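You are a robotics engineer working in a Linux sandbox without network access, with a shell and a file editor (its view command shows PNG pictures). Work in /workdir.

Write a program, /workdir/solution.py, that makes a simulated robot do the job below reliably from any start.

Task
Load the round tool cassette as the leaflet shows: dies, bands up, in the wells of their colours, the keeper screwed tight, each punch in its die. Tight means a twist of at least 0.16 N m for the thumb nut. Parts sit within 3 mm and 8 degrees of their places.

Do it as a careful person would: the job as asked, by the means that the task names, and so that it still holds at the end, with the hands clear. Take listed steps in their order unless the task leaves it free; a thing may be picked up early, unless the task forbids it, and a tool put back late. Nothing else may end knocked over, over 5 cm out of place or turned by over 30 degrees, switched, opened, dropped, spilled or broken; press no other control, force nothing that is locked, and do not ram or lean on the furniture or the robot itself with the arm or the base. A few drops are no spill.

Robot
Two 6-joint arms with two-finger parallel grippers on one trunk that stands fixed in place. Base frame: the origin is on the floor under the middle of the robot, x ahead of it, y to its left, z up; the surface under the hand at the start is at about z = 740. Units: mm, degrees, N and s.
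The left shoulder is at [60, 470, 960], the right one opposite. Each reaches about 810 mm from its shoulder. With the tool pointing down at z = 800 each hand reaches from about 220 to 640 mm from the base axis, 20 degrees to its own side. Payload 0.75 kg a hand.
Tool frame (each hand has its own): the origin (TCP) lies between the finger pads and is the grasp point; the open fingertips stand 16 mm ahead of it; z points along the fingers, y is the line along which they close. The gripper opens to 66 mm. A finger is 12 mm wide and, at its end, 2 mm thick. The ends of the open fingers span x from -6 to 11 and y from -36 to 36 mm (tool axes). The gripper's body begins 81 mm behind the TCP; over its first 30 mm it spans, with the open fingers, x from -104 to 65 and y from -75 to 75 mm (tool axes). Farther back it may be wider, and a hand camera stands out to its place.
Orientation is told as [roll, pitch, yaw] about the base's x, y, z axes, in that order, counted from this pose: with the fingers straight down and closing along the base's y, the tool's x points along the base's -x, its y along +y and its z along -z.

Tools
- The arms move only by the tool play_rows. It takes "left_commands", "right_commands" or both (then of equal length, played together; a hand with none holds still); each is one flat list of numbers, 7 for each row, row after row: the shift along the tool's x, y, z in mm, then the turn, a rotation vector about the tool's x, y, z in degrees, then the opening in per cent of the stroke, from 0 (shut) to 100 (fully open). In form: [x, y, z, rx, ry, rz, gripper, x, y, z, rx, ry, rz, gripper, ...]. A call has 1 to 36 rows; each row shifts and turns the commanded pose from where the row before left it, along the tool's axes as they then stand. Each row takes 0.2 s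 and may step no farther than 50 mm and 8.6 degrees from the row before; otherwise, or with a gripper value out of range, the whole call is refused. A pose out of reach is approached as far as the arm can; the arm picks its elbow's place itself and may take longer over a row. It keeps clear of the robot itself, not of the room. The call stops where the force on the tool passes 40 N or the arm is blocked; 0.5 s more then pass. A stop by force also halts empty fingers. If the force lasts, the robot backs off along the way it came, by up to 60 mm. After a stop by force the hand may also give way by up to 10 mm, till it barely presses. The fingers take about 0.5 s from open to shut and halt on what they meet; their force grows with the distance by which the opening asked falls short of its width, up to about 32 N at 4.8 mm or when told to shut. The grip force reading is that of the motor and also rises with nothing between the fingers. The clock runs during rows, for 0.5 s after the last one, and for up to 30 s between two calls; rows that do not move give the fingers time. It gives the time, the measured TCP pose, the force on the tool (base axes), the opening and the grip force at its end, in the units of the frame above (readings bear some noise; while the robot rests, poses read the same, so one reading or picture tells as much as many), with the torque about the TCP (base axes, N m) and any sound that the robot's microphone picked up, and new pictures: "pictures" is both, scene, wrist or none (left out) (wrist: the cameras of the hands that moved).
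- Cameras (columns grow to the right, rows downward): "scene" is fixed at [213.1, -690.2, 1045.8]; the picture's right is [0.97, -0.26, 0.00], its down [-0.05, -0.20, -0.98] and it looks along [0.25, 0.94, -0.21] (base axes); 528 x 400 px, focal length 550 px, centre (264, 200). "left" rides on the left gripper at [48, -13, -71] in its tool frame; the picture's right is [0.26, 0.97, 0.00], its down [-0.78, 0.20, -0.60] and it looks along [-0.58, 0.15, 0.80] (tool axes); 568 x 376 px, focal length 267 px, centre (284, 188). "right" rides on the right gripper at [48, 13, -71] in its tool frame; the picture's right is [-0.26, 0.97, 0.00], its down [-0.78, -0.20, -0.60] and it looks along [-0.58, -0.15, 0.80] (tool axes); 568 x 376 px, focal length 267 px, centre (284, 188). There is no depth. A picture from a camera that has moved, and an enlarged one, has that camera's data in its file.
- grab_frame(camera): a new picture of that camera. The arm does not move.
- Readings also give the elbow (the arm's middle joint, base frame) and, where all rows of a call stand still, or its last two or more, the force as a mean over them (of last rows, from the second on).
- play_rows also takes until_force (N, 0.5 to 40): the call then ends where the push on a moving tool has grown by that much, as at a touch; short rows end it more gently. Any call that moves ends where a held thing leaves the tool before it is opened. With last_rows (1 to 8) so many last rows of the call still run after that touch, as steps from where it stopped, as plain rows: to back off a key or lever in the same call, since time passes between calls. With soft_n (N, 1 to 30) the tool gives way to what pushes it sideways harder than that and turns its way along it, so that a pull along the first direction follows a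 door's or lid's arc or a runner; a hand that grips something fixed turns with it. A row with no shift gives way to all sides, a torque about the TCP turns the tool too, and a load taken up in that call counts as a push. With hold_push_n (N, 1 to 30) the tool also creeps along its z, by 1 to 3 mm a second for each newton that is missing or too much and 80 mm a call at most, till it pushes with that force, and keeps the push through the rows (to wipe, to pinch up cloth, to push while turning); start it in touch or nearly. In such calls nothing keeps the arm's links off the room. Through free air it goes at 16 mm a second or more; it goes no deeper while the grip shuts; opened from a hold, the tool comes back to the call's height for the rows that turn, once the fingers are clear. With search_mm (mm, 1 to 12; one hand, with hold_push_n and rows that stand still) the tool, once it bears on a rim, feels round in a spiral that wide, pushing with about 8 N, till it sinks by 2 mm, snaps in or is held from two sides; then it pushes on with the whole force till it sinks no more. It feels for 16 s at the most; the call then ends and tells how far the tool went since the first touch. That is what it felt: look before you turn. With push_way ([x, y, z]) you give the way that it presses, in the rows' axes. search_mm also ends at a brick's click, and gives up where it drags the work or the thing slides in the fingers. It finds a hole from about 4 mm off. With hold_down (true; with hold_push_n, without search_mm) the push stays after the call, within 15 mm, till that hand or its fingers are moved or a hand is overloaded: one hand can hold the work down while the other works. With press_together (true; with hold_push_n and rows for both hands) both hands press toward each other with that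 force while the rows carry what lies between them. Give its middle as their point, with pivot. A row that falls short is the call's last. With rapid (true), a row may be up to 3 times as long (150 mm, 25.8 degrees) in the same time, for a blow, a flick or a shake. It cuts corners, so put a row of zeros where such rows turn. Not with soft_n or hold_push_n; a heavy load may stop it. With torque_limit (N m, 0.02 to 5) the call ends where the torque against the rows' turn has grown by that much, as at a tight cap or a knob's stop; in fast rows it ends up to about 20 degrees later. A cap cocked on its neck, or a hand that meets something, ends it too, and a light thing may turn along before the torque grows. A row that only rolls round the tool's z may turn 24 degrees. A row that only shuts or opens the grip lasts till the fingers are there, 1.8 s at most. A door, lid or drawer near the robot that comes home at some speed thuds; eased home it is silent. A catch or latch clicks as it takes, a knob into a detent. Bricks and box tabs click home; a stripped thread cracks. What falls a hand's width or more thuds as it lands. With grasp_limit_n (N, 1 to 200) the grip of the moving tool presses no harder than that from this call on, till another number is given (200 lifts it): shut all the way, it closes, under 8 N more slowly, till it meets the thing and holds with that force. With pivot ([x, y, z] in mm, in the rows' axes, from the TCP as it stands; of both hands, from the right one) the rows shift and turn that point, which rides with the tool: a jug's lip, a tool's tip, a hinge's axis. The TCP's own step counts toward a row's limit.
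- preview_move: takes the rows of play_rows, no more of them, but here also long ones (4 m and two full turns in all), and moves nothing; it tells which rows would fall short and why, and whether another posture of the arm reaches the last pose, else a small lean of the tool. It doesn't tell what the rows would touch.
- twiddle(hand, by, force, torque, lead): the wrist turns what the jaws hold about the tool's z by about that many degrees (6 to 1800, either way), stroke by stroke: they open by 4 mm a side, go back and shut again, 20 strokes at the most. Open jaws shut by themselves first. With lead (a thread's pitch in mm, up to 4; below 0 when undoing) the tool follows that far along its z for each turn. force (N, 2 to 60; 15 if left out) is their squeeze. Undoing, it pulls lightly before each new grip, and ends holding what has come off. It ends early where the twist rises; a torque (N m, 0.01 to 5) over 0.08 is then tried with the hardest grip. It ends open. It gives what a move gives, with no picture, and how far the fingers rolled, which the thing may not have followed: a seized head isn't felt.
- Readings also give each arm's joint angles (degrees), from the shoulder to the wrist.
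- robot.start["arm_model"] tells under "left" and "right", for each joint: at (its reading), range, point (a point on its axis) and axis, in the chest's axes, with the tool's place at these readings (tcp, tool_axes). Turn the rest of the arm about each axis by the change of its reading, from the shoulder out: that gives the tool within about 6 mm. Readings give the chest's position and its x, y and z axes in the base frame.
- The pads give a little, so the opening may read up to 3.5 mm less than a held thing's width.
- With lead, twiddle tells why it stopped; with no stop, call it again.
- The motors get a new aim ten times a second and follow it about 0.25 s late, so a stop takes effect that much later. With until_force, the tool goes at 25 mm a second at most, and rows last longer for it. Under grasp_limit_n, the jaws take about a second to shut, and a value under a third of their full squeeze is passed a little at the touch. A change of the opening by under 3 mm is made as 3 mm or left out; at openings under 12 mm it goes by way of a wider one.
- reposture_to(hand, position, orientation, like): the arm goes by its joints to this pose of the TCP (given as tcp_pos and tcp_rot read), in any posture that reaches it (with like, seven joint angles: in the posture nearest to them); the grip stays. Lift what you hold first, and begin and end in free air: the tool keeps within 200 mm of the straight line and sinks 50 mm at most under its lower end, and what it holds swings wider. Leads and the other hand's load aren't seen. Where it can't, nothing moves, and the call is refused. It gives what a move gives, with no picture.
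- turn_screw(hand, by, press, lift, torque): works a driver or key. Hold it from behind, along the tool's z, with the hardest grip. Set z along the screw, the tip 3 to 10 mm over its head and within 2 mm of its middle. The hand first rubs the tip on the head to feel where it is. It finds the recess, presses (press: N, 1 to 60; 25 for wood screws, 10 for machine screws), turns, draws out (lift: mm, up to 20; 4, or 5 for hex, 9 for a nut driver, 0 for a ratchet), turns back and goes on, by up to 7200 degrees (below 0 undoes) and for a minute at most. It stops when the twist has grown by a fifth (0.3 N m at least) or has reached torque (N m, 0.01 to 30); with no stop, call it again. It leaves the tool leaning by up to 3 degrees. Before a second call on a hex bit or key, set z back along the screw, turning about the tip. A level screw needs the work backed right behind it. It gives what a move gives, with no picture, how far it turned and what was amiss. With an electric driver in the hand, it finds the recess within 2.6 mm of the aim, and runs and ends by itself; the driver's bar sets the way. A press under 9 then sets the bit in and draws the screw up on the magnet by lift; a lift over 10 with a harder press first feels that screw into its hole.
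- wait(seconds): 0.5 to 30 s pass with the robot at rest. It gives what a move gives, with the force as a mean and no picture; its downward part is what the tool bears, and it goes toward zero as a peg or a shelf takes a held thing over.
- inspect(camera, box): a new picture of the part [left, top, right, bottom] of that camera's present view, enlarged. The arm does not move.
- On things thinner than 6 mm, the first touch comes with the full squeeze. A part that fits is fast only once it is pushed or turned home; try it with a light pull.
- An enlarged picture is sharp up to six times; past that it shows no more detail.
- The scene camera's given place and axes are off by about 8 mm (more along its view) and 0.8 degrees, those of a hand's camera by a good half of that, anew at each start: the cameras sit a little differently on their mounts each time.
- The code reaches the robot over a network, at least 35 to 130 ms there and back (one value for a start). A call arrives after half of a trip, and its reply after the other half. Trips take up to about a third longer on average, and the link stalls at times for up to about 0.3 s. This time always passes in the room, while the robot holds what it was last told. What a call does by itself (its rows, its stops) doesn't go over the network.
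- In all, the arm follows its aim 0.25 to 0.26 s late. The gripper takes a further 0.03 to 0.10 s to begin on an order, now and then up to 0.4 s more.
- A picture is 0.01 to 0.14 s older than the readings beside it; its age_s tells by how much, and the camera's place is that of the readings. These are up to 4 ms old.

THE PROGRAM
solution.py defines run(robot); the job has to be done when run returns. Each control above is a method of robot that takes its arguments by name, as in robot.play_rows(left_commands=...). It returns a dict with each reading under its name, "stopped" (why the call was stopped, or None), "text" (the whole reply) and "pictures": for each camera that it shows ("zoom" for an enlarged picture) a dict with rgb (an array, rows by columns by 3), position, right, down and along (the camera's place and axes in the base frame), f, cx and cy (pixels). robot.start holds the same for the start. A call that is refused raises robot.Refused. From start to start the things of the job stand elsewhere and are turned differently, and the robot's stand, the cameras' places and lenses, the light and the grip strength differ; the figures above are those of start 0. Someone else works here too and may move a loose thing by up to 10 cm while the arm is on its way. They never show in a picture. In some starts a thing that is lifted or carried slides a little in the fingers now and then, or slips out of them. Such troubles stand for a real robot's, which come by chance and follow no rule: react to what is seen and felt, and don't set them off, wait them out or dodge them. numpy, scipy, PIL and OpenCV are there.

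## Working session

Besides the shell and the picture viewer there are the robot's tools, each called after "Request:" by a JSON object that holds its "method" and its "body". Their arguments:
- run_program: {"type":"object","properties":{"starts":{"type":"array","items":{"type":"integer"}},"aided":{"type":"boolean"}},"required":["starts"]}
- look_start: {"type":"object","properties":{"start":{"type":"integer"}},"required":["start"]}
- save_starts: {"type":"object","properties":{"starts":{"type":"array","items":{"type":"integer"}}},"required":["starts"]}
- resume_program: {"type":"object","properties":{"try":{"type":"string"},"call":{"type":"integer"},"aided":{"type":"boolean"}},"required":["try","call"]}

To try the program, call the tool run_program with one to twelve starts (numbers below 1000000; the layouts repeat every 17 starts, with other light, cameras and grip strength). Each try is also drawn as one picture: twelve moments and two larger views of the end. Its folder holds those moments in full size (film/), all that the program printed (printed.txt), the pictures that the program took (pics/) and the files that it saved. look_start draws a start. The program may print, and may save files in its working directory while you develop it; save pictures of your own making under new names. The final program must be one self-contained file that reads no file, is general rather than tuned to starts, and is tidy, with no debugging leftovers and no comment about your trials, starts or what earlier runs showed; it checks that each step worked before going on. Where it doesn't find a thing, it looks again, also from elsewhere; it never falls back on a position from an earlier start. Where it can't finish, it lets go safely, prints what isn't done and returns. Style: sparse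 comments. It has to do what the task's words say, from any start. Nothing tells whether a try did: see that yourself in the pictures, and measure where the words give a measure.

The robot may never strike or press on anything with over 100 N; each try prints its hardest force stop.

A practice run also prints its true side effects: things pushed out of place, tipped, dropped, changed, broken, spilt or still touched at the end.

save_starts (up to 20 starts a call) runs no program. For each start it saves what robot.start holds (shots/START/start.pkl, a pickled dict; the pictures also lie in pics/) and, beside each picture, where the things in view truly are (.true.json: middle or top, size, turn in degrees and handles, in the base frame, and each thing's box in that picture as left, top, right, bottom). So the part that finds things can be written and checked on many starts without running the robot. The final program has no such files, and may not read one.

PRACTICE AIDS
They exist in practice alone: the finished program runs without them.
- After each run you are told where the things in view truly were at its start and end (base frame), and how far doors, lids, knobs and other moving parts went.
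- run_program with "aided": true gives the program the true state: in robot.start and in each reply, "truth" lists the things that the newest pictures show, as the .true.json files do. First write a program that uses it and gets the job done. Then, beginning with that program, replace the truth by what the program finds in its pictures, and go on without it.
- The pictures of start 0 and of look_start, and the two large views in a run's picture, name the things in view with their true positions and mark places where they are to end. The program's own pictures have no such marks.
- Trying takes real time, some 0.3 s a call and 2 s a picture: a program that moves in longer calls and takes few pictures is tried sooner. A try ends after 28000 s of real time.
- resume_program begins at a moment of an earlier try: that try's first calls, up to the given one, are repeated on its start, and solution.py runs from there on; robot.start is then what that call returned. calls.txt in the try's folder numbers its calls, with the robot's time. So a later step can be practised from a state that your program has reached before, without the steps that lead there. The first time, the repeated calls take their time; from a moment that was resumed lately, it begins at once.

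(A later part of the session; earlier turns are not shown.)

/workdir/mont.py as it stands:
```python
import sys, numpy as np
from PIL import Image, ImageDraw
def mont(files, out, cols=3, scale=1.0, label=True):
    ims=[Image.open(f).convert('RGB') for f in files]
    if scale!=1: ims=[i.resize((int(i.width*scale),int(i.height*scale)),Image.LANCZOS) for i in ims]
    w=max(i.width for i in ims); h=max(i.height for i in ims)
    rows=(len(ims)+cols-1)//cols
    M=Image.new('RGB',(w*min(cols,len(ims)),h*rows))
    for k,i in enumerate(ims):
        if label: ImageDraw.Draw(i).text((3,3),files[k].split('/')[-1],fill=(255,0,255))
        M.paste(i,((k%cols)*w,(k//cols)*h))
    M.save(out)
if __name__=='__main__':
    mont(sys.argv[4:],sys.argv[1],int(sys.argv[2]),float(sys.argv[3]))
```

Request:
{"method": "run_program", "body": {"starts": [0], "aided": true}}

```text
start 0: the program ran to its end; ended at 115 s after 137 calls; force stops 0; side effects: none; picture: runs/004_start0/film.png
truly, at the start (base frame, mm): cassette base middle [383.0, 162.0, 769.0], turned -79.0 degrees; red upsetting die middle [601.0, 350.0, 753.0], turned -82.0 degrees; red upsetting punch middle [398.0, 34.0, 771.0], turned -154.0 degrees; yellow hexagon die middle [434.0, 295.0, 753.0], turned 125.0 degrees; yellow hexagon punch middle [566.0, 153.0, 771.0], turned -117.0 degrees; blue piercing die middle [502.0, 150.0, 753.0], turned -172.0 degrees; blue piercing punch middle [492.0, -163.0, 771.0], turned 17.0 degrees; keeper disc middle [351.0, -77.0, 748.0], turned -176.0 degrees; thumb nut middle [580.0, -153.0, 748.0], turned 156.0 degrees; punch stand middle [510.0, -35.0, 752.0], turned -90.0 degrees; carbide segment middle [345.0, -287.0, 754.0], turned 110.0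 degrees; carbide segment middle [410.0, -287.0, 754.0], turned -110.0 degrees; carbide segment middle [475.0, -287.0, 754.0], turned 40.0 degrees; carbide segment middle [345.0, -345.0, 754.0], turned -10.0 degrees; carbide segment middle [410.0, -345.0, 754.0], turned 10.0 degrees; carbide segment middle [475.0, -345.0, 754.0], turned 175.0 degrees
truly, at the end (base frame, mm): cassette base middle [383.0, 162.0, 769.0], turned -79.0 degrees; red upsetting die middle [601.0, 350.0, 753.0], turned -82.0 degrees; red upsetting punch middle [398.0, 34.0, 771.0], turned -154.0 degrees; yellow hexagon die middle [434.0, 295.0, 753.0], turned 125.0 degrees; yellow hexagon punch middle [566.0, 153.0, 771.0], turned -117.0 degrees; blue piercing die middle [502.0, 150.0, 753.0], turned -172.0 degrees; blue piercing punch middle [492.0, -163.0, 771.0], turned 17.0 degrees; keeper disc middle [351.0, -77.0, 748.0], turned -176.0 degrees; thumb nut middle [580.0, -153.0, 748.0], turned 156.0 degrees; punch stand middle [510.0, -35.0, 752.0], turned -90.0 degrees; carbide segment middle [345.0, -287.0, 754.0], turned 110.0 degrees; carbide segment middle [410.0, -287.0, 754.0], turned -110.0 degrees; carbide segment middle [475.0, -287.0, 754.0], turned 40.0 degrees; carbide segment middle [345.0, -345.0, 754.0], turned -10.0 degrees; carbide segment middle [410.0, -345.0, 754.0], turned 10.0 degrees; leaflet middle [755.0, 74.0, 873.0], turned -89.0 degrees
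.3 -0.5  0.2] roterr [-0.2  0.2  0.3] F [-3.2, 3.5, -0.5] T [-0.04, -0.06, 0.04] 66.0 None
100.3 cmd [383. 162. 900.] err [-0.2 -0.6  0.2] roterr [-0.3  0.2  0.2] F [-4.0, 3.1, 0.4] T [-0.06, -0.03, 0.08] 66.0 None
101.2 cmd [383. 162. 900.] err [-0.2 -0.5  0.2] roterr [-0.3  0.2  0.3] F [1.8, -1.4, 1.0] T [0.06, 0.06, 0.01] 66.0 None
102.0 cmd [383. 162. 900.] err [-0.2 -0.6  0.2] roterr [-0.3  0.2  0.2] F [-6.5, 4.4, -1.3] T [-0.1, -0.13, 0.02] 66.0 None
102.9 cmd [383. 162. 900.] err [-0.1 -0.4  0.1] roterr [-0.3  0.2  0.3] F [-3.1, 2.5, 0.2] T [-0.07, -0.08, 0.05] 66.0 None
103.8 cmd [383. 162. 900.] err [ 0.  -0.5  0.1] roterr [-0.3  0.2 -0.2] F [-2.7, 2.7, -0.5] T [-0.04, -0.04, -0.03] 66.0 None
104.6 cmd [383. 162. 900.] err [ 0.  -0.5  0.1] roterr [-0.3  0.2 -0.3] F [-3.0, 2.1, -0.2] T [-0.06, -0.03, -0.04] 66.0 None
105.5 cmd [383. 162. 900.] err [ 0.  -0.5  0.1] roterr [-0.3  0.2 -0.3] F [1.6, -1.3, 0.8] T [0.05, 0.09, -0.02] 66.0 None
106.3 cmd [383. 162. 900.] err [ 0.  -0.4  0. ] roterr [-0.3  0.2 -0.4] F [0.5, -0.5, 0.5] T [0.03, 0.04, -0.01] 66.0 None
107.3 cmd [368. 162. 850.] err [ 2.2 -2.6  8.2] roterr [-0.7 -0.3 -0. ] F [1.6, -0.7, 5.2] T [0.22, 0.25, -0.04] 66.0 None
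109.0 cmd [423. 162. 850.] err [-0.9 -1.3  2.5] roterr [-0.2 -0.6  0.1] F [-14.1, 9.7, 0.1] T [-0.05, -0.22, 0.07] 66.0 None
111.5 cmd [323. 162. 830.] err [ 1.3  1.5 -7.4] roterr [0.7 0.9 0.6] F [6.4, -10.6, -5.7] T [0.3, 0.05, 0.2] 66.0 None
113.3 cmd [383. 162. 900.] err [-0.7 -0.3  2. ] roterr [-0.5 -0.5 -0.2] F [-8.6, 8.4, -0.2] T [-0.11, -0.21, 0.0] 33.0 None
115.1 cmd [383. 162. 900.] err [0.1 0.1 2.7] roterr [-0.4 -0.1 -0.1] F [-10.3, 8.9, -1.5] T [-0.32, -0.21, 0.02] 0.0 None
clock: 115.1
left_tcp_pos: [383.1, 162.1, 902.7]
left_tcp_rot: [-0.4, -0.1, -0.1]
left_force: [-10.3, 8.9, -1.5]
left_mean force: [-9.84, 9.78, -1.17]
left_torque: [-0.32, -0.21, 0.02]
left_finger_gap: 0.0
left_finger_force: 24.9
left_joint angles: [43.6, 22.0, 0.0, 90.2, 0.2, 67.5, 43.3]
left_elbow: [180.9, 355.0, 1216.1]
right_tcp_pos: [339.1, -101.6, 1026.4]
right_tcp_rot: [-0.6, 0.5, 0.0]
right_force: [0.1, 0.8, 0.2]
right_mean force: [0.46, 0.46, -0.11]
right_torque: [-0.02, 0.0, 0.01]
right_finger_gap: 66.0
right_finger_force: 0.1
right_joint angles: [52.8, 21.5, 0.0, 66.9, 0.1, 92.5, 52.8]
right_elbow: [160.0, -338.0, 1216.9]
left joints allow a turn about the tool's z of: [210.0, -130.0]
chest position: [0.0, -0.2, 959.9]
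chest axes: [[1.0, 0.0, 0.0], [0.0, 1.0, 0.0], [0.0, 0.0, 1.0]]
```

```bash
cd /workdir; cat runs/004_start0/printed.txt
```

```text
2.2 cmd [383. 162. 900.] err [ 0.2 -2.8  7.6] roterr [-0.3 -0.1 -0.1] F [1.2, -0.8, 4.6] T [0.32, 0.23, 0.02] 66.0 None
clock: 2.2
left_tcp_pos: [383.2, 159.2, 907.6]
left_tcp_rot: [-0.3, -0.1, -0.1]
left_force: [1.2, -0.8, 4.6]
left_torque: [0.32, 0.23, 0.02]
left_finger_gap: 66.0
left_finger_force: 0.1
left_joint angles: [43.8, 22.0, 0.0, 89.2, 0.2, 68.6, 43.7]
left_elbow: [181.0, 354.1, 1216.0]
right_tcp_pos: [338.9, -101.9, 1026.9]
right_tcp_rot: [-0.7, 0.5, 0.0]
right_force: [-4.3, -5.2, -3.6]
right_torque: [0.32, -0.15, 0.01]
right_finger_gap: 66.0
right_finger_force: 0.1
right_joint angles: [52.8, 21.4, 0.0, 66.8, 0.0, 92.7, 52.8]
right_elbow: [160.0, -338.0, 1216.9]
left joints allow a turn about the tool's z of: [210.0, -130.0]
chest position: [0.0, -0.2, 959.9]
chest axes: [[1.0, 0.0, 0.0], [0.0, 1.0, 0.0], [0.0, 0.0, 1.0]]
3.1 cmd [383. 162. 900.] err [-0.1 -2.8  6.1] roterr [-0.4 -0.1 -0.1] F [1.2, -1.9, 4.5] T [0.38, 0.26, -0.01] 66.0 None
3.9 cmd [383. 162. 900.] err [-0.2 -2.7  5.8] roterr [-0.4  0.  -0.1] F [1.1, -2.4, 5.1] T [0.34, 0.2, 0.01] 66.0 None
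4.8 cmd [383. 162. 900.] err [-0.2 -2.6  5.6] roterr [-0.4  0.  -0.1] F [0.8, -1.0, 3.8] T [0.4, 0.26, -0.01] 66.0 None
5.6 cmd [384.5 162.  900. ] err [-0.4 -1.4  5.4] roterr [-0.3  0.  -0.1] F [-1.6, 1.3, 3.1] T [0.32, 0.19, 0.05] 66.0 None
6.4 cmd [386. 162. 900.] err [-1.2 -0.4  4.5] roterr [-0.3  0.1  0. ] F [-6.0, 5.2, 2.4] T [0.17, 0.08, 0.03] 66.0 None
7.3 cmd [387.5 162.  900. ] err [-1.9 -0.3  3.4] roterr [-0.2  0.1  0. ] F [-10.2, 8.7, -0.1] T [0.06, -0.08, 0.0] 66.0 None
8.1 cmd [389. 162. 900.] err [-1.7 -0.6  3.2] roterr [-0.3  0.1  0. ] F [-9.4, 9.8, -1.0] T [-0.03, -0.15, 0.04] 66.0 None
8.9 cmd [390.5 162.  900. ] err [-1.4 -0.7  3.1] roterr [-0.3  0.   0. ] F [-11.0, 9.2, -1.9] T [-0.18, -0.28, 0.0] 66.0 None
9.8 cmd [392. 162. 900.] err [-1.2 -0.4  3.1] roterr [-0.4  0.   0. ] F [-10.9, 9.6, -1.6] T [-0.23, -0.33, 0.01] 66.0 None
10.6 cmd [393.5 162.  900. ] err [-1.1  0.1  2.6] roterr [-0.4  0.  -0.1] F [-11.2, 9.4, -0.1] T [-0.2, -0.35, 0.0] 66.0 None
11.4 cmd [395. 162. 900.] err [-1.  -0.4  3.2] roterr [-0.3  0.  -0.1] F [-11.8, 9.6, -1.0] T [-0.23, -0.33, 0.02] 66.0 None
12.2 cmd [393.5 162.  900. ] err [ 0.6 -0.4  3.2] roterr [-0.3  0.  -0.1] F [-3.6, 2.5, 2.3] T [0.05, -0.08, -0.05] 66.0 None
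13.1 cmd [392. 162. 900.] err [ 2.  -0.4  3.1] roterr [-0.3  0.  -0.1] F [-0.5, 1.3, 2.0] T [0.05, -0.04, -0.05] 66.0 None
13.9 cmd [390.5 162.  900. ] err [1.5 0.2 1.7] roterr [-0.1  0.3 -0.1] F [4.2, -2.4, 3.0] T [0.31, 0.22, -0.06] 66.0 None
14.8 cmd [389. 162. 900.] err [ 1.9 -0.5  0.9] roterr [-0.1  0.3 -0.1] F [5.4, -4.2, 2.8] T [0.3, 0.21, -0.07] 66.0 None
15.6 cmd [387.5 162.  900. ] err [ 2.1 -0.2 -0.6] roterr [ 0.1  0.5 -0.1] F [5.8, -5.3, 3.0] T [0.3, 0.27, -0.06] 66.0 None
16.4 cmd [386. 162. 900.] err [ 1.8  0.2 -2.1] roterr [ 0.2  0.7 -0.1] F [7.1, -6.6, 1.8] T [0.35, 0.24, -0.05] 66.0 None
17.3 cmd [384.5 162.  900. ] err [ 1.2  0.3 -4.1] roterr [ 0.4  0.8 -0.1] F [9.0, -7.2, 1.5] T [0.33, 0.29, -0.04] 66.0 None
18.1 cmd [383. 162. 900.] err [ 1.6  0.5 -5.1] roterr [ 0.5  0.9 -0.1] F [9.2, -7.1, 0.0] T [0.34, 0.28, -0.04] 66.0 None
18.9 cmd [381.5 162.  900. ] err [ 0.9  1.3 -7.1] roterr [ 0.6  1.1 -0.1] F [10.6, -8.2, -0.7] T [0.32, 0.25, -0.09] 66.0 None
19.8 cmd [380. 162. 900.] err [ 1.   1.3 -8.3] roterr [ 0.8  1.2 -0.1] F [11.0, -9.4, -1.0] T [0.29, 0.28, -0.02] 66.0 None
20.6 cmd [378.5 162.  900. ] err [ 1.7  1.2 -8.8] roterr [ 0.8  1.2 -0.1] F [11.3, -9.5, -1.5] T [0.31, 0.24, -0.08] 66.0 None
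21.5 cmd [377. 162. 900.] err [  1.1   1.3 -10.3] roterr [ 0.9  1.4 -0.1] F [12.6, -11.0, -1.4] T [0.34, 0.25, -0.07] 66.0 None
22.4 cmd [378.5 162.  900. ] err [ -0.5   1.3 -10.2] roterr [ 0.9  1.4 -0.1] F [5.9, -5.1, -3.6] T [0.1, 0.06, -0.04] 66.0 None
23.2 cmd [380. 162. 900.] err [ -1.9   1.2 -10. ] roterr [ 0.9  1.4 -0.1] F [2.9, -1.4, -5.7] T [-0.06, -0.11, -0.04] 66.0 None
24.1 cmd [381.5 162.  900. ] err [ -3.3   1.2 -10. ] roterr [ 0.9  1.3 -0.1] F [-0.3, -0.1, -4.5] T [0.04, -0.01, 0.02] 66.0 None
24.9 cmd [383. 162. 900.] err [-1.9 -0.3 -7.1] roterr [ 0.5  0.9 -0. ] F [-4.2, 3.3, -4.6] T [-0.25, -0.32, 0.0] 66.0 None
25.7 cmd [383.  163.5 900. ] err [-1.2 -0.9 -6.8] roterr [ 0.5  0.9 -0. ] F [4.0, -4.0, -2.7] T [0.01, -0.07, 0.0] 66.0 None
26.6 cmd [383. 165. 900.] err [-0.4 -1.3 -7.1] roterr [ 0.5  1.  -0. ] F [9.7, -9.1, -1.1] T [0.13, 0.05, 0.02] 66.0 None
27.4 cmd [383.  166.5 900. ] err [ 0.1 -1.2 -7.9] roterr [ 0.6  1.1 -0. ] F [10.4, -9.7, -0.7] T [0.21, 0.19, 0.03] 66.0 None
28.2 cmd [383. 168. 900.] err [-0.8 -1.3 -8.7] roterr [ 0.7  1.2 -0. ] F [9.4, -9.6, -1.5] T [0.22, 0.21, 0.01] 66.0 None
29.1 cmd [383.  169.5 900. ] err [ -0.9  -0.5 -10.3] roterr [ 0.9  1.4 -0. ] F [12.2, -11.4, -1.8] T [0.3, 0.29, 0.0] 66.0 None
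29.9 cmd [383. 171. 900.] err [-1.4 -1.  -9.5] roterr [ 0.9  1.4 -0. ] F [11.7, -12.1, -2.1] T [0.31, 0.28, 0.0] 66.0 None
30.7 cmd [383.  172.5 900. ] err [-0.9 -0.5 -9.9] roterr [ 0.9  1.4 -0.1] F [11.4, -11.6, -1.6] T [0.3, 0.28, 0.07] 66.0 None
31.5 cmd [383. 174. 900.] err [-1.4 -0.7 -9.8] roterr [ 0.9  1.4 -0.1] F [12.0, -11.2, -1.2] T [0.29, 0.26, 0.01] 66.0 None
32.4 cmd [383.  172.5 900. ] err [-1.4  0.9 -9.7] roterr [ 0.9  1.4 -0.1] F [4.3, -3.8, -4.4] T [0.12, 0.13, 0.02] 66.0 None
33.2 cmd [383. 171. 900.] err [-1.3  2.2 -9.5] roterr [ 0.8  1.4 -0.1] F [-0.1, 0.3, -5.1] T [0.02, -0.08, -0.03] 66.0 None
34.0 cmd [383.  169.5 900. ] err [-1.3  2.3 -8.7] roterr [ 0.7  1.2 -0.1] F [-1.6, 1.8, -6.3] T [-0.15, -0.19, -0.08] 66.0 None
34.8 cmd [383. 168. 900.] err [-0.8  2.1 -7.1] roterr [ 0.5  1.  -0.1] F [-3.0, 4.4, -6.0] T [-0.25, -0.32, -0.07] 66.0 None
35.7 cmd [383.  166.5 900. ] err [-0.9  1.7 -6.2] roterr [ 0.4  0.9 -0.1] F [-3.2, 4.2, -5.6] T [-0.24, -0.29, -0.05] 66.0 None
36.5 cmd [383. 165. 900.] err [-0.8  1.4 -4.7] roterr [ 0.2  0.7 -0.1] F [-4.8, 6.2, -4.9] T [-0.28, -0.29, -0.01] 66.0 None
37.4 cmd [383.  163.5 900. ] err [ 0.2  1.6 -2.5] roterr [ 0.1  0.5 -0.1] F [-6.1, 6.6, -3.2] T [-0.27, -0.27, -0.04] 66.0 None
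38.2 cmd [383. 162. 900.] err [-0.2  0.9 -0.9] roterr [ 0.   0.4 -0.1] F [-7.7, 7.3, -2.6] T [-0.25, -0.27, -0.05] 66.0 None
39.1 cmd [383.  160.5 900. ] err [-0.5  1.2 -0.5] roterr [-0.1  0.3 -0.1] F [-7.4, 7.3, -2.1] T [-0.2, -0.31, -0.04] 66.0 None
39.9 cmd [383. 159. 900.] err [0.5 1.  1.7] roterr [-0.3  0.2 -0.1] F [-9.1, 9.3, -1.8] T [-0.27, -0.32, -0.02] 66.0 None
40.8 cmd [383.  157.5 900. ] err [0.6 1.  3.2] roterr [-0.4  0.1 -0.1] F [-9.2, 9.2, -2.0] T [-0.3, -0.3, -0.03] 66.0 None
41.6 cmd [383. 156. 900.] err [-0.4  1.4  3.5] roterr [-0.4  0.1 -0.1] F [-10.2, 10.0, -1.4] T [-0.27, -0.31, -0.03] 66.0 None
42.4 cmd [383.  157.5 900. ] err [-0.1 -0.6  3.4] roterr [-0.4  0.  -0.1] F [-3.4, 3.9, 0.7] T [-0.06, -0.09, -0.02] 66.0 None
43.3 cmd [383. 159. 900.] err [-0.1 -2.   3.3] roterr [-0.4  0.1 -0.1] F [-0.5, -0.1, 1.3] T [0.03, 0.01, 0.0] 66.0 None
44.1 cmd [383.  160.5 900. ] err [ 0.2 -2.8  2.9] roterr [-0.3  0.1 -0.1] F [3.4, -3.6, 3.7] T [0.15, 0.11, 0.04] 66.0 None
45.0 cmd [383. 162. 900.] err [-0.1 -1.7  1.1] roterr [-0.1  0.4  0. ] F [3.4, -4.4, 1.9] T [0.3, 0.3, 0.0] 66.0 None
45.8 cmd [383.  162.  901.5] err [-0.2 -1.5 -0.6] roterr [-0.1  0.4  0. ] F [3.6, -3.6, 1.5] T [0.02, 0.0, 0.03] 66.0 None
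46.6 cmd [383. 162. 903.] err [-0.3 -1.4 -2.2] roterr [0.  0.4 0. ] F [3.3, -3.2, -0.7] T [-0.11, -0.16, 0.03] 66.0 None
47.5 cmd [383.  162.  904.5] err [-1.1 -0.5 -3.6] roterr [ 0.2  0.6 -0. ] F [-3.8, 3.0, -4.0] T [-0.24, -0.28, -0.01] 66.0 None
48.3 cmd [383. 162. 906.] err [-1.4 -0.1 -5. ] roterr [ 0.3  0.7 -0. ] F [-5.4, 4.4, -4.7] T [-0.26, -0.33, 0.02] 66.0 None
49.1 cmd [383.  162.  907.5] err [-1.8  0.3 -6.4] roterr [ 0.4  0.9 -0. ] F [-4.6, 4.7, -5.1] T [-0.24, -0.32, 0.0] 66.0 None
50.0 cmd [383. 162. 909.] err [-1.4  0.6 -7.1] roterr [ 0.4  0.9 -0. ] F [-4.2, 3.2, -5.4] T [-0.29, -0.29, 0.04] 66.0 None
50.8 cmd [383.  162.  910.5] err [-1.4  0.8 -8.3] roterr [ 0.5  1.  -0. ] F [-3.1, 2.3, -5.5] T [-0.28, -0.32, 0.03] 66.0 None
51.7 cmd [383. 162. 912.] err [-1.9  0.6 -8.7] roterr [ 0.6  1.1 -0. ] F [-3.2, 2.3, -5.5] T [-0.25, -0.33, 0.03] 66.0 None
52.7 cmd [383.  162.  910.5] err [-1.7  0.5 -6.8] roterr [ 0.6  1.1 -0. ] F [-1.2, 0.9, -3.6] T [-0.04, -0.04, 0.03] 66.0 None
53.6 cmd [383. 162. 909.] err [-1.6  0.4 -5.2] roterr [ 0.5  1.1 -0. ] F [-2.2, 0.8, -3.1] T [0.17, 0.1, -0.02] 66.0 None
54.4 cmd [383.  162.  907.5] err [-0.9  0.  -3.7] roterr [ 0.4  0.9 -0. ] F [2.9, -3.2, 0.2] T [0.27, 0.33, 0.01] 66.0 None
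55.2 cmd [383. 162. 906.] err [-0.6 -0.2 -2.1] roterr [ 0.3  0.8 -0. ] F [1.3, -0.6, 1.2] T [0.3, 0.31, 0.0] 66.0 None
56.0 cmd [383.  162.  904.5] err [ 0.1 -1.1 -0.6] roterr [ 0.1  0.6 -0. ] F [5.2, -5.3, 2.0] T [0.31, 0.3, 0.01] 66.0 None
56.9 cmd [383. 162. 903.] err [ 0.3 -1.1  0.4] roterr [0.  0.5 0. ] F [6.0, -6.5, 2.0] T [0.3, 0.29, -0.01] 66.0 None
57.7 cmd [383.  162.  901.5] err [ 0.3 -1.   1.3] roterr [-0.1  0.4  0. ] F [4.6, -4.6, 4.0] T [0.3, 0.28, 0.01] 66.0 None
58.5 cmd [383. 162. 900.] err [ 0.6 -1.4  1.9] roterr [-0.1  0.3  0. ] F [3.7, -4.4, 3.0] T [0.27, 0.26, 0.04] 66.0 None
59.4 cmd [383.  162.  898.5] err [ 0.8 -1.6  3. ] roterr [-0.2  0.2  0. ] F [4.0, -4.0, 3.7] T [0.31, 0.26, -0.02] 66.0 None
60.2 cmd [383. 162. 897.] err [ 0.8 -1.5  3.8] roterr [-0.3  0.1  0. ] F [3.3, -3.5, 4.4] T [0.31, 0.3, 0.03] 66.0 None
61.1 cmd [383.  162.  895.5] err [ 1.3 -1.9  5. ] roterr [-0.5  0.   0. ] F [1.7, -1.3, 4.9] T [0.32, 0.33, 0.02] 66.0 None
62.0 cmd [383. 162. 894.] err [ 0.9 -1.6  5.5] roterr [-0.4  0.   0. ] F [-0.2, 1.9, 4.6] T [0.31, 0.28, 0.0] 66.0 None
62.8 cmd [383.  162.  895.5] err [ 0.3 -1.2  3.4] roterr [-0.4  0.1  0. ] F [2.4, -3.4, 4.5] T [0.29, 0.24, 0.03] 66.0 None
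63.6 cmd [383. 162. 897.] err [ 0.3 -1.1  1.8] roterr [-0.3  0.1  0. ] F [-2.6, 2.4, 0.3] T [-0.09, -0.12, 0.01] 66.0 None
64.5 cmd [383.  162.  898.5] err [ 0.1 -0.9  0.3] roterr [-0.3  0.2  0. ] F [-4.0, 3.7, -1.6] T [-0.26, -0.29, -0.02] 66.0 None
65.3 cmd [383. 162. 900.] err [ 0.  -0.7 -0.9] roterr [-0.2  0.3  0. ] F [-2.9, 3.5, -2.4] T [-0.25, -0.31, -0.01] 66.0 None
66.2 cmd [383. 162. 900.] err [-0.8  0.8 -0.5] roterr [-0.3  0.1  0. ] F [-7.3, 7.8, -2.9] T [-0.33, -0.21, 0.02] 66.0 None
67.0 cmd [383. 162. 900.] err [-0.3  0.3  2.8] roterr [-0.6  0.   0. ] F [-9.8, 11.1, -1.0] T [-0.35, -0.2, 0.02] 66.0 None
67.8 cmd [383. 162. 900.] err [-0.4  0.1  2.8] roterr [-0.7  0.   0. ] F [-9.4, 10.5, -1.0] T [-0.37, -0.2, -0.02] 66.0 None
68.7 cmd [383. 162. 900.] err [0.1 0.1 2.5] roterr [-0.8 -0.1 -0. ] F [-9.7, 10.8, -2.0] T [-0.35, -0.22, -0.02] 66.0 None
69.5 cmd [383. 162. 900.] err [-0.1 -1.   2.2] roterr [-0.1 -0.1  0.1] F [3.4, -4.5, 3.4] T [0.35, 0.21, 0.02] 66.0 None
70.5 cmd [383. 162. 900.] err [-0.4 -1.2 -0.4] roterr [0.2 0.3 0.1] F [1.7, -2.6, 1.8] T [0.18, 0.1, -0.02] 66.0 None
71.4 cmd [383. 162. 900.] err [-0.3 -1.8 -2.5] roterr [0.5 0.3 0.1] F [7.2, -7.6, 1.2] T [0.31, 0.25, 0.02] 66.0 None
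72.2 cmd [383. 162. 900.] err [-1.2 -1.4 -6.8] roterr [ 0.7  0.9 -0. ] F [8.9, -9.2, 0.2] T [0.35, 0.27, 0.0] 66.0 None
73.1 cmd [383. 162. 900.] err [ -1.2  -0.8 -10.1] roterr [ 0.9  1.1 -0. ] F [11.5, -11.1, -2.1] T [0.35, 0.26, -0.04] 66.0 None
73.9 cmd [383. 162. 900.] err [ -1.1  -0.2 -10.4] roterr [ 1.2  1.1 -0. ] F [11.4, -12.0, -0.8] T [0.3, 0.27, -0.01] 66.0 None
74.8 cmd [383. 162. 900.] err [-1.1 -0.5 -9.9] roterr [ 1.   1.2 -0. ] F [12.0, -12.4, -1.8] T [0.32, 0.24, 0.0] 66.0 None
75.6 cmd [383. 162. 900.] err [ -1.1  -0.6 -10. ] roterr [ 1.1  1.2 -0.1] F [12.6, -11.8, -1.6] T [0.32, 0.26, -0.03] 66.0 None
76.4 cmd [383. 162. 900.] err [ -0.8   1.1 -10. ] roterr [ 0.4  1.  -0.1] F [0.2, 0.3, -5.5] T [-0.32, -0.26, 0.03] 66.0 None
77.3 cmd [383. 162. 900.] err [-0.5  1.7 -6.6] roterr [ 0.2  1.  -0. ] F [-2.0, 2.5, -4.5] T [-0.25, -0.13, 0.01] 66.0 None
78.2 cmd [383. 162. 900.] err [-0.7  1.  -3.6] roterr [-0.1  0.6  0. ] F [-4.7, 5.9, -4.1] T [-0.33, -0.24, 0.01] 66.0 None
79.2 cmd [383. 162. 900.] err [0.2 0.8 0.7] roterr [-0.3  0.3  0.1] F [-6.4, 8.3, -2.2] T [-0.33, -0.23, 0.0] 66.0 None
80.1 cmd [383. 162. 900.] err [-0.7  0.   2.8] roterr [-0.2 -0.2  0.2] F [-10.1, 9.2, -1.9] T [-0.2, -0.36, -0.02] 66.0 None
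80.9 cmd [383. 162. 900.] err [-1.  -0.8  2.9] roterr [-0.5 -0.4 -0.3] F [-11.0, 9.4, -1.6] T [-0.23, -0.39, -0.01] 66.0 None
81.8 cmd [383. 162. 900.] err [-1.2 -0.8  3.3] roterr [-0.4 -0.4 -0.3] F [-11.0, 9.5, -0.6] T [-0.22, -0.34, -0.01] 66.0 None
82.6 cmd [383. 162. 900.] err [-1.4 -0.9  3.3] roterr [-0.3 -0.6 -0.2] F [-11.2, 9.7, -2.3] T [-0.2, -0.38, 0.02] 66.0 None
83.5 cmd [383. 162. 900.] err [ 0.1 -1.1  2.1] roterr [-0.5  0.3 -0.2] F [3.5, -4.6, 3.8] T [0.23, 0.35, 0.03] 66.0 None
84.3 cmd [383. 162. 900.] err [ 0.5  0.3 -1.6] roterr [-0.1  0.6 -0.2] F [6.6, -5.7, 2.0] T [0.18, 0.31, 0.02] 66.0 None
85.1 cmd [383. 162. 900.] err [ 0.5  0.2 -4. ] roterr [ 0.1  1.  -0.2] F [8.4, -8.1, 1.1] T [0.2, 0.36, 0.03] 66.0 None
86.0 cmd [383. 162. 900.] err [ 0.4  0.3 -6.5] roterr [ 0.4  1.3 -0.2] F [8.9, -9.1, 0.4] T [0.22, 0.34, 0.02] 66.0 None
86.8 cmd [383. 162. 900.] err [  0.    0.3 -10. ] roterr [ 0.9  1.4 -0.2] F [11.6, -11.5, -1.5] T [0.23, 0.39, 0.02] 66.0 None
87.7 cmd [383. 162. 900.] err [  0.1   0.2 -10.7] roterr [ 0.7  1.3 -0.2] F [11.8, -11.0, -1.3] T [0.2, 0.32, 0.02] 66.0 None
88.5 cmd [383. 162. 900.] err [ -0.3   0.9 -10.6] roterr [ 0.8  1.4 -0.1] F [11.9, -11.1, -2.3] T [0.2, 0.36, 0.03] 66.0 None
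89.4 cmd [383. 162. 900.] err [  0.2   0.4 -10.8] roterr [ 0.7  1.5 -0.1] F [12.0, -12.3, -2.3] T [0.25, 0.31, 0.03] 66.0 None
90.2 cmd [383. 162. 900.] err [ -1.8   0.1 -10.7] roterr [ 0.6  1.  -0.1] F [0.6, -0.5, -7.4] T [-0.24, -0.4, 0.01] 66.0 None
91.0 cmd [383. 162. 900.] err [-2.4  0.2 -8.2] roterr [ 0.4  0.9 -0.1] F [-3.5, 2.2, -4.6] T [-0.24, -0.32, -0.02] 66.0 None
91.9 cmd [383. 162. 900.] err [-2.2 -0.5 -4.4] roterr [ 0.4  0.3 -0.1] F [-6.4, 5.0, -4.6] T [-0.22, -0.35, 0.0] 66.0 None
92.7 cmd [383. 162. 900.] err [-1.5 -0.3 -1. ] roterr [ 0.1 -0.  -0.2] F [-8.1, 8.3, -2.3] T [-0.19, -0.37, -0.03] 66.0 None
93.6 cmd [383. 162. 900.] err [-1.  -0.1 -0.6] roterr [-0.2  0.3 -0.5] F [-5.9, 5.6, -2.1] T [-0.11, -0.2, -0.03] 66.0 None
94.5 cmd [383. 162. 900.] err [-0.7 -0.3 -0.1] roterr [-0.2  0.3 -0.4] F [-7.5, 7.2, -2.1] T [-0.3, -0.32, -0.01] 66.0 None
95.3 cmd [383. 162. 900.] err [-0.6 -0.4  0. ] roterr [-0.2  0.3 -0.1] F [-3.3, 2.5, -1.5] T [-0.04, -0.02, -0.01] 66.0 None
96.1 cmd [383. 162. 900.] err [-0.5 -0.4  0. ] roterr [-0.2  0.3 -0.3] F [-3.4, 2.1, 0.5] T [-0.06, -0.06, 0.0] 66.0 None
97.0 cmd [383. 162. 900.] err [-0.4 -0.4  0.1] roterr [-0.2  0.2  0.3] F [-3.5, 2.8, -0.9] T [-0.1, -0.05, -0.02] 66.0 None
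97.8 cmd [383. 162. 900.] err [-0.4 -0.5  0.1] roterr [-0.2  0.2  0.2] F [-3.2, 2.4, -0.7] T [-0.06, -0.08, 0.01] 66.0 None
98.7 cmd [383. 162. 900.] err [-0.3 -0.5  0.1] roterr [-0.2  0.2  0.2] F [-2.9, 1.7, -1.5] T [-0.06, -0.1, 0.03] 66.0 None
99.5 cmd [383. 162. 900.] err [-0.3 -0.5  0.2] roterr [-0.2  0.2  0.3] F [-3.2, 3.5, -0.5] T [-0.04, -0.06, 0.04] 66.0 None
100.3 cmd [383. 162. 900.] err [-0.2 -0.6  0.2] roterr [-0.3  0.2  0.2] F [-4.0, 3.1, 0.4] T [-0.06, -0.03, 0.08] 66.0 None
101.2 cmd [383. 162. 900.] err [-0.2 -0.5  0.2] roterr [-0.3  0.2  0.3] F [1.8, -1.4, 1.0] T [0.06, 0.06, 0.01] 66.0 None
102.0 cmd [383. 162. 900.] err [-0.2 -0.6  0.2] roterr [-0.3  0.2  0.2] F [-6.5, 4.4, -1.3] T [-0.1, -0.13, 0.02] 66.0 None
102.9 cmd [383. 162. 900.] err [-0.1 -0.4  0.1] roterr [-0.3  0.2  0.3] F [-3.1, 2.5, 0.2] T [-0.07, -0.08, 0.05] 66.0 None
103.8 cmd [383. 162. 900.] err [ 0.  -0.5  0.1] roterr [-0.3  0.2 -0.2] F [-2.7, 2.7, -0.5] T [-0.04, -0.04, -0.03] 66.0 None
104.6 cmd [383. 162. 900.] err [ 0.  -0.5  0.1] roterr [-0.3  0.2 -0.3] F [-3.0, 2.1, -0.2] T [-0.06, -0.03, -0.04] 66.0 None
105.5 cmd [383. 162. 900.] err [ 0.  -0.5  0.1] roterr [-0.3  0.2 -0.3] F [1.6, -1.3, 0.8] T [0.05, 0.09, -0.02] 66.0 None
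106.3 cmd [383. 162. 900.] err [ 0.  -0.4  0. ] roterr [-0.3  0.2 -0.4] F [0.5, -0.5, 0.5] T [0.03, 0.04, -0.01] 66.0 None
107.3 cmd [368. 162. 850.] err [ 2.2 -2.6  8.2] roterr [-0.7 -0.3 -0. ] F [1.6, -0.7, 5.2] T [0.22, 0.25, -0.04] 66.0 None
109.0 cmd [423. 162. 850.] err [-0.9 -1.3  2.5] roterr [-0.2 -0.6  0.1] F [-14.1, 9.7, 0.1] T [-0.05, -0.22, 0.07] 66.0 None
111.5 cmd [323. 162. 830.] err [ 1.3  1.5 -7.4] roterr [0.7 0.9 0.6] F [6.4, -10.6, -5.7] T [0.3, 0.05, 0.2] 66.0 None
113.3 cmd [383. 162. 900.] err [-0.7 -0.3  2. ] roterr [-0.5 -0.5 -0.2] F [-8.6, 8.4, -0.2] T [-0.11, -0.21, 0.0] 33.0 None
115.1 cmd [383. 162. 900.] err [0.1 0.1 2.7] roterr [-0.4 -0.1 -0.1] F [-10.3, 8.9, -1.5] T [-0.32, -0.21, 0.02] 0.0 None
clock: 115.1
left_tcp_pos: [383.1, 162.1, 902.7]
left_tcp_rot: [-0.4, -0.1, -0.1]
left_force: [-10.3, 8.9, -1.5]
left_mean force: [-9.84, 9.78, -1.17]
left_torque: [-0.32, -0.21, 0.02]
left_finger_gap: 0.0
left_finger_force: 24.9
left_joint angles: [43.6, 22.0, 0.0, 90.2, 0.2, 67.5, 43.3]
left_elbow: [180.9, 355.0, 1216.1]
right_tcp_pos: [339.1, -101.6, 1026.4]
right_tcp_rot: [-0.6, 0.5, 0.0]
right_force: [0.1, 0.8, 0.2]
right_mean force: [0.46, 0.46, -0.11]
right_torque: [-0.02, 0.0, 0.01]
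right_finger_gap: 66.0
right_finger_force: 0.1
right_joint angles: [52.8, 21.5, 0.0, 66.9, 0.1, 92.5, 52.8]
right_elbow: [160.0, -338.0, 1216.9]
left joints allow a turn about the tool's z of: [210.0, -130.0]
chest position: [0.0, -0.2, 959.9]
chest axes: [[1.0, 0.0, 0.0], [0.0, 1.0, 0.0], [0.0, 0.0, 1.0]]
```

```bash
cd /workdir; ls runs/004_start0/pics | grep png; python3 mont.py tmp/m.png 3 1 $(ls runs/004_start0/pics/*.png | grep -v 000_)
```

```text
000_left.png
000_right.png
000_scene.png
146_left.png
147_zoom.png
149_left.png
150_zoom.png
153_left.png
154_zoom.png
156_left.png
158_left.png
```

View /workdir/tmp/m.png

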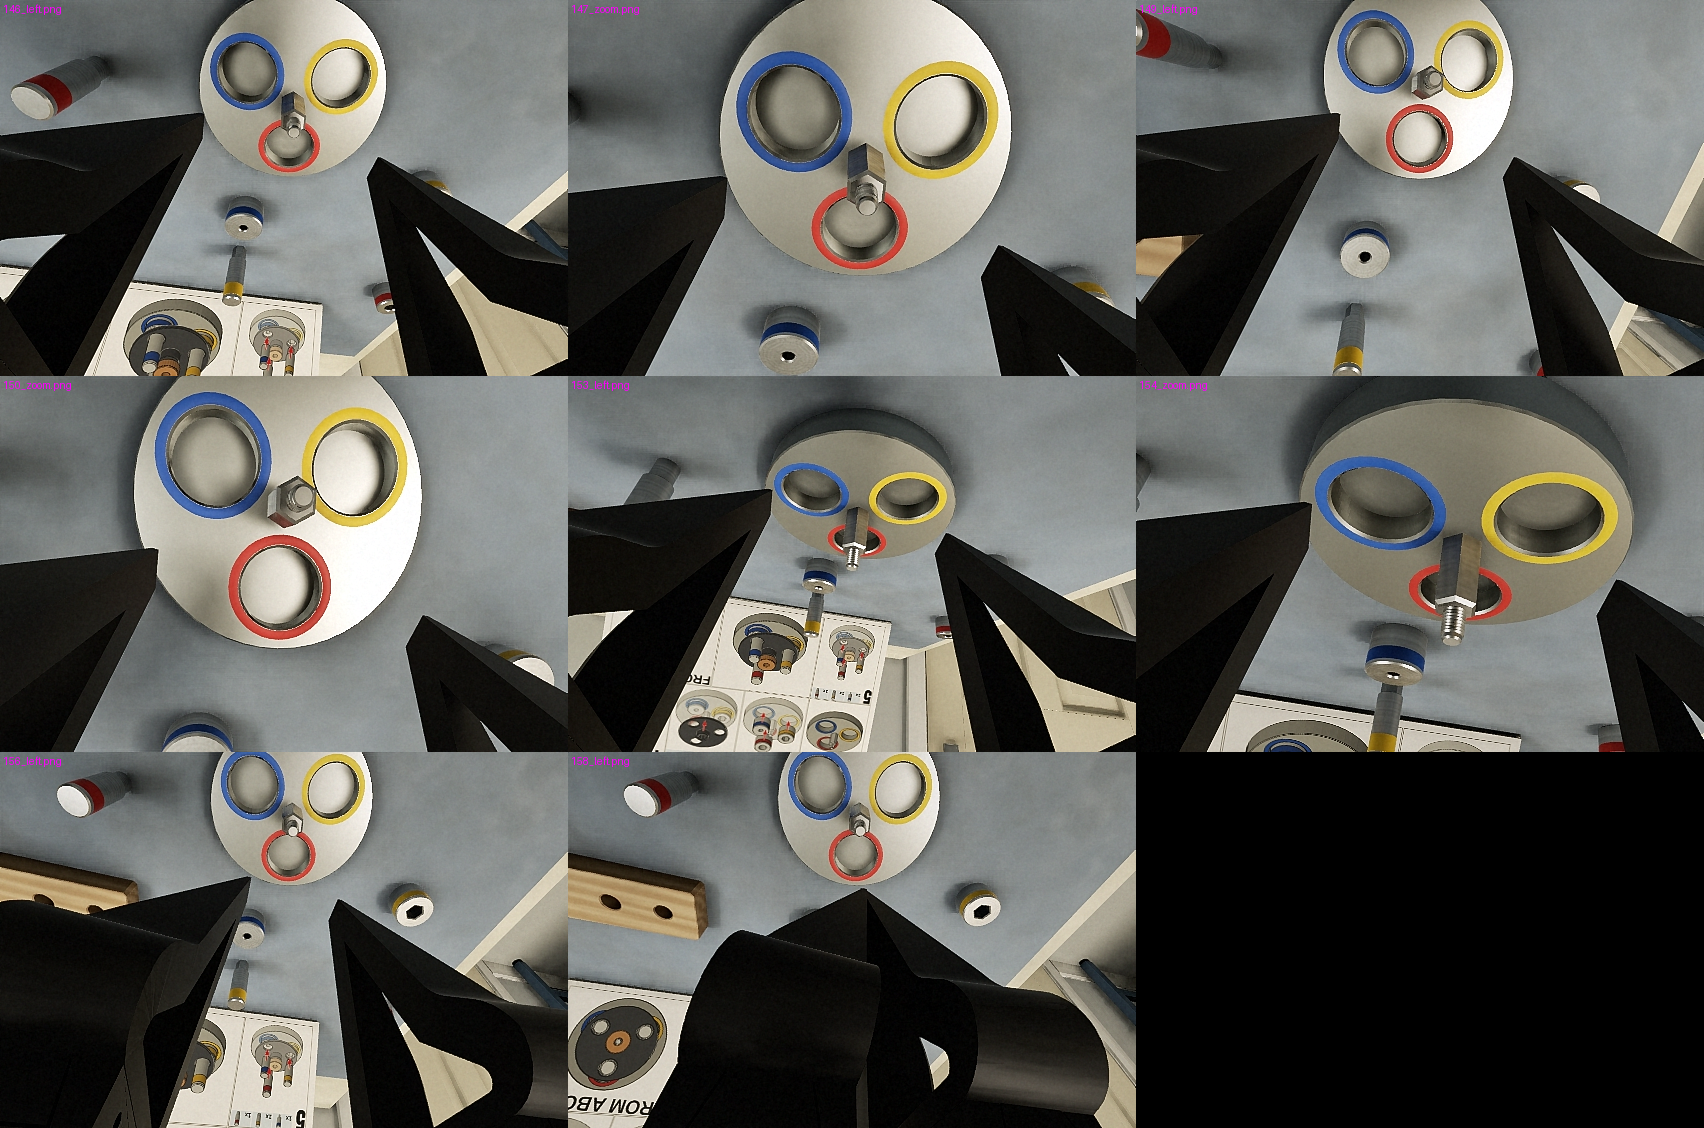

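```bash
cd /workdir; cat > t2.py <<'EOF'
import pickle, re, numpy as np
from scipy.spatial.transform import Rotation as Ro
np.set_printoptions(precision=2,suppress=True,linewidth=200)
s=pickle.load(open('shots/0/start.pkl','rb'))
m=s['arm_model']['left']; idx=[0,1,3,4,5,6]
at=np.array(m['at'])[idx]; pt=np.array(m['point'])[idx]+[0,0,960]; ax=np.array(m['axis'])[idx]; ax/=np.linalg.norm(ax,axis=1)[:,None]
tcp=np.array(m['tcp'])+[0,0,960]; Rt=np.array(m['tool_axes']).T
def fk(q):
    R=np.eye(3);t=np.zeros(3);A=[];P=[]
    for i in range(6):
        A.append(R@ax[i]);P.append(R@pt[i]+t)
        Q=Ro.from_rotvec(ax[i]*np.radians(q[i]-at[i])).as_matrix()
        t=t+R@(pt[i]-Q@pt[i]);R=R@Q
    p=R@tcp+t
    J=np.array([np.r_[np.cross(a,p-c)*np.pi/180,a] for a,c in zip(A,P)]).T
    return p,R@Rt,J
q=np.array([43.8,22,89.2,.2,68.6,43.7]); p,R,J=fk(q); print(p,R); print(J)
q=np.array([43.6,22,90.2,.2,67.5,43.3]); print(fk(q)[0])
E=[];TT=[]
for l in open('runs/004_start0/printed.txt'):
    g=re.findall(r'\[([^\]]*)\]',l)
    if 'cmd' in l:
        v=[np.array([float(x) for x in re.split('[ ,]+',a.strip())]) for a in g]
        e=np.linalg.solve(J,np.r_[v[1],v[2]]); tau=J.T@np.r_[v[3]/1000*180/np.pi,v[4]]
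        E.append(e);TT.append(tau)
E=np.array(E)[:-5];TT=np.array(TT)[:-5]
import matplotlib; matplotlib.use('Agg'); import matplotlib.pyplot as plt
f,a=plt.subplots(6,2,figsize=(14,10))
for j in range(6):
    a[j,0].plot(E[:,j],'.-'); a[j,0].grid(); a[j,1].plot(E[:,j],TT[:,j],'.'); a[j,1].grid()
plt.tight_layout(); plt.savefig('tmp/m.png',dpi=80)
EOF
python3 t2.py; pip list 2>/dev/null | head -80
```

```text
[382.96 159.47 907.6 ] [[-1. -0.  0.]
 [-0.  1. -0.]
 [-0. -0. -1.]]
[[-5.42 -0.66 -3.88 -2.24 -2.52  0.  ]
 [-5.64  0.63  3.72 -2.35  2.41  0.  ]
 [-0.   -7.82 -4.89  0.01 -0.01 -0.  ]
 [ 0.    0.69  0.69 -0.67  0.69 -0.  ]
 [ 0.    0.72  0.72  0.65  0.72  0.  ]
 [-1.    0.   -0.    0.36 -0.    1.  ]]
[382.9  161.7  902.73]Traceback (most recent call last):
  File "/workdir/t2.py", line 27, in <module>
    import matplotlib; matplotlib.use('Agg'); import matplotlib.pyplot as plt
    ^^^^^^^^^^^^^^^^^
ModuleNotFoundError: No module named 'matplotlib'
```

```bash
cd /workdir; pip list 2>/dev/null | head -40; which gcc g++ cc; cat > plot.py <<'EOF'
import numpy as np, cv2
def panel(series,w=640,h=160,title='',line=True):
    im=np.full((h,w,3),255,np.uint8)
    xs=np.concatenate([np.asarray(s[0],float) for s in series]); ys=np.concatenate([np.asarray(s[1],float) for s in series])
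    x0,x1,y0,y1=xs.min(),xs.max()+1e-9,ys.min(),ys.max()+1e-9
    f=lambda x,y:(int(45+(x-x0)/(x1-x0)*(w-55)),int(h-15-(y-y0)/(y1-y0)*(h-25)))
    if y0<0<y1: cv2.line(im,f(x0,0),f(x1,0),(200,200,200),1)
    if x0<0<x1: cv2.line(im,f(0,y0),f(0,y1),(200,200,200),1)
    cols=[(200,0,0),(0,0,220),(0,150,0),(0,150,200),(150,0,150),(80,80,80)]
    for k,(x,y) in enumerate(series):
        P=[f(a,b) for a,b in zip(x,y)]
        for p in P: cv2.circle(im,p,2,cols[k%6],-1)
        if line: cv2.polylines(im,[np.array(P)],False,cols[k%6],1)
    for t,p in ((f'{y1:.2f}',(0,12)),(f'{y0:.2f}',(0,h-15)),(f'{x0:.2f}',(45,h-2)),(f'{x1:.2f}',(w-50,h-2)),(title,(60,12))):
        cv2.putText(im,t,p,0,0.38,(0,0,0),1)
    return im
def grid(rows,out): cv2.imwrite(out,np.vstack([np.hstack(r) for r in rows]))
EOF
sed -i '/^import matplotlib/,$d' t2.py; cat >> t2.py <<'EOF'
from plot import *
grid([[panel([(np.arange(len(E)),E[:,j])],h=120,w=700),panel([(E[:,j],TT[:,j])],h=120,w=300,line=False)] for j in range(6)],'tmp/m.png')
EOF
python3 t2.py >/dev/null
```

```text
which: no gcc in (/usr/local/sbin:/usr/local/bin:/usr/sbin:/usr/bin:/sbin:/bin)
which: no g++ in (/usr/local/sbin:/usr/local/bin:/usr/sbin:/usr/bin:/sbin:/bin)
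which: no cc in (/usr/local/sbin:/usr/local/bin:/usr/sbin:/usr/bin:/sbin:/bin)
```

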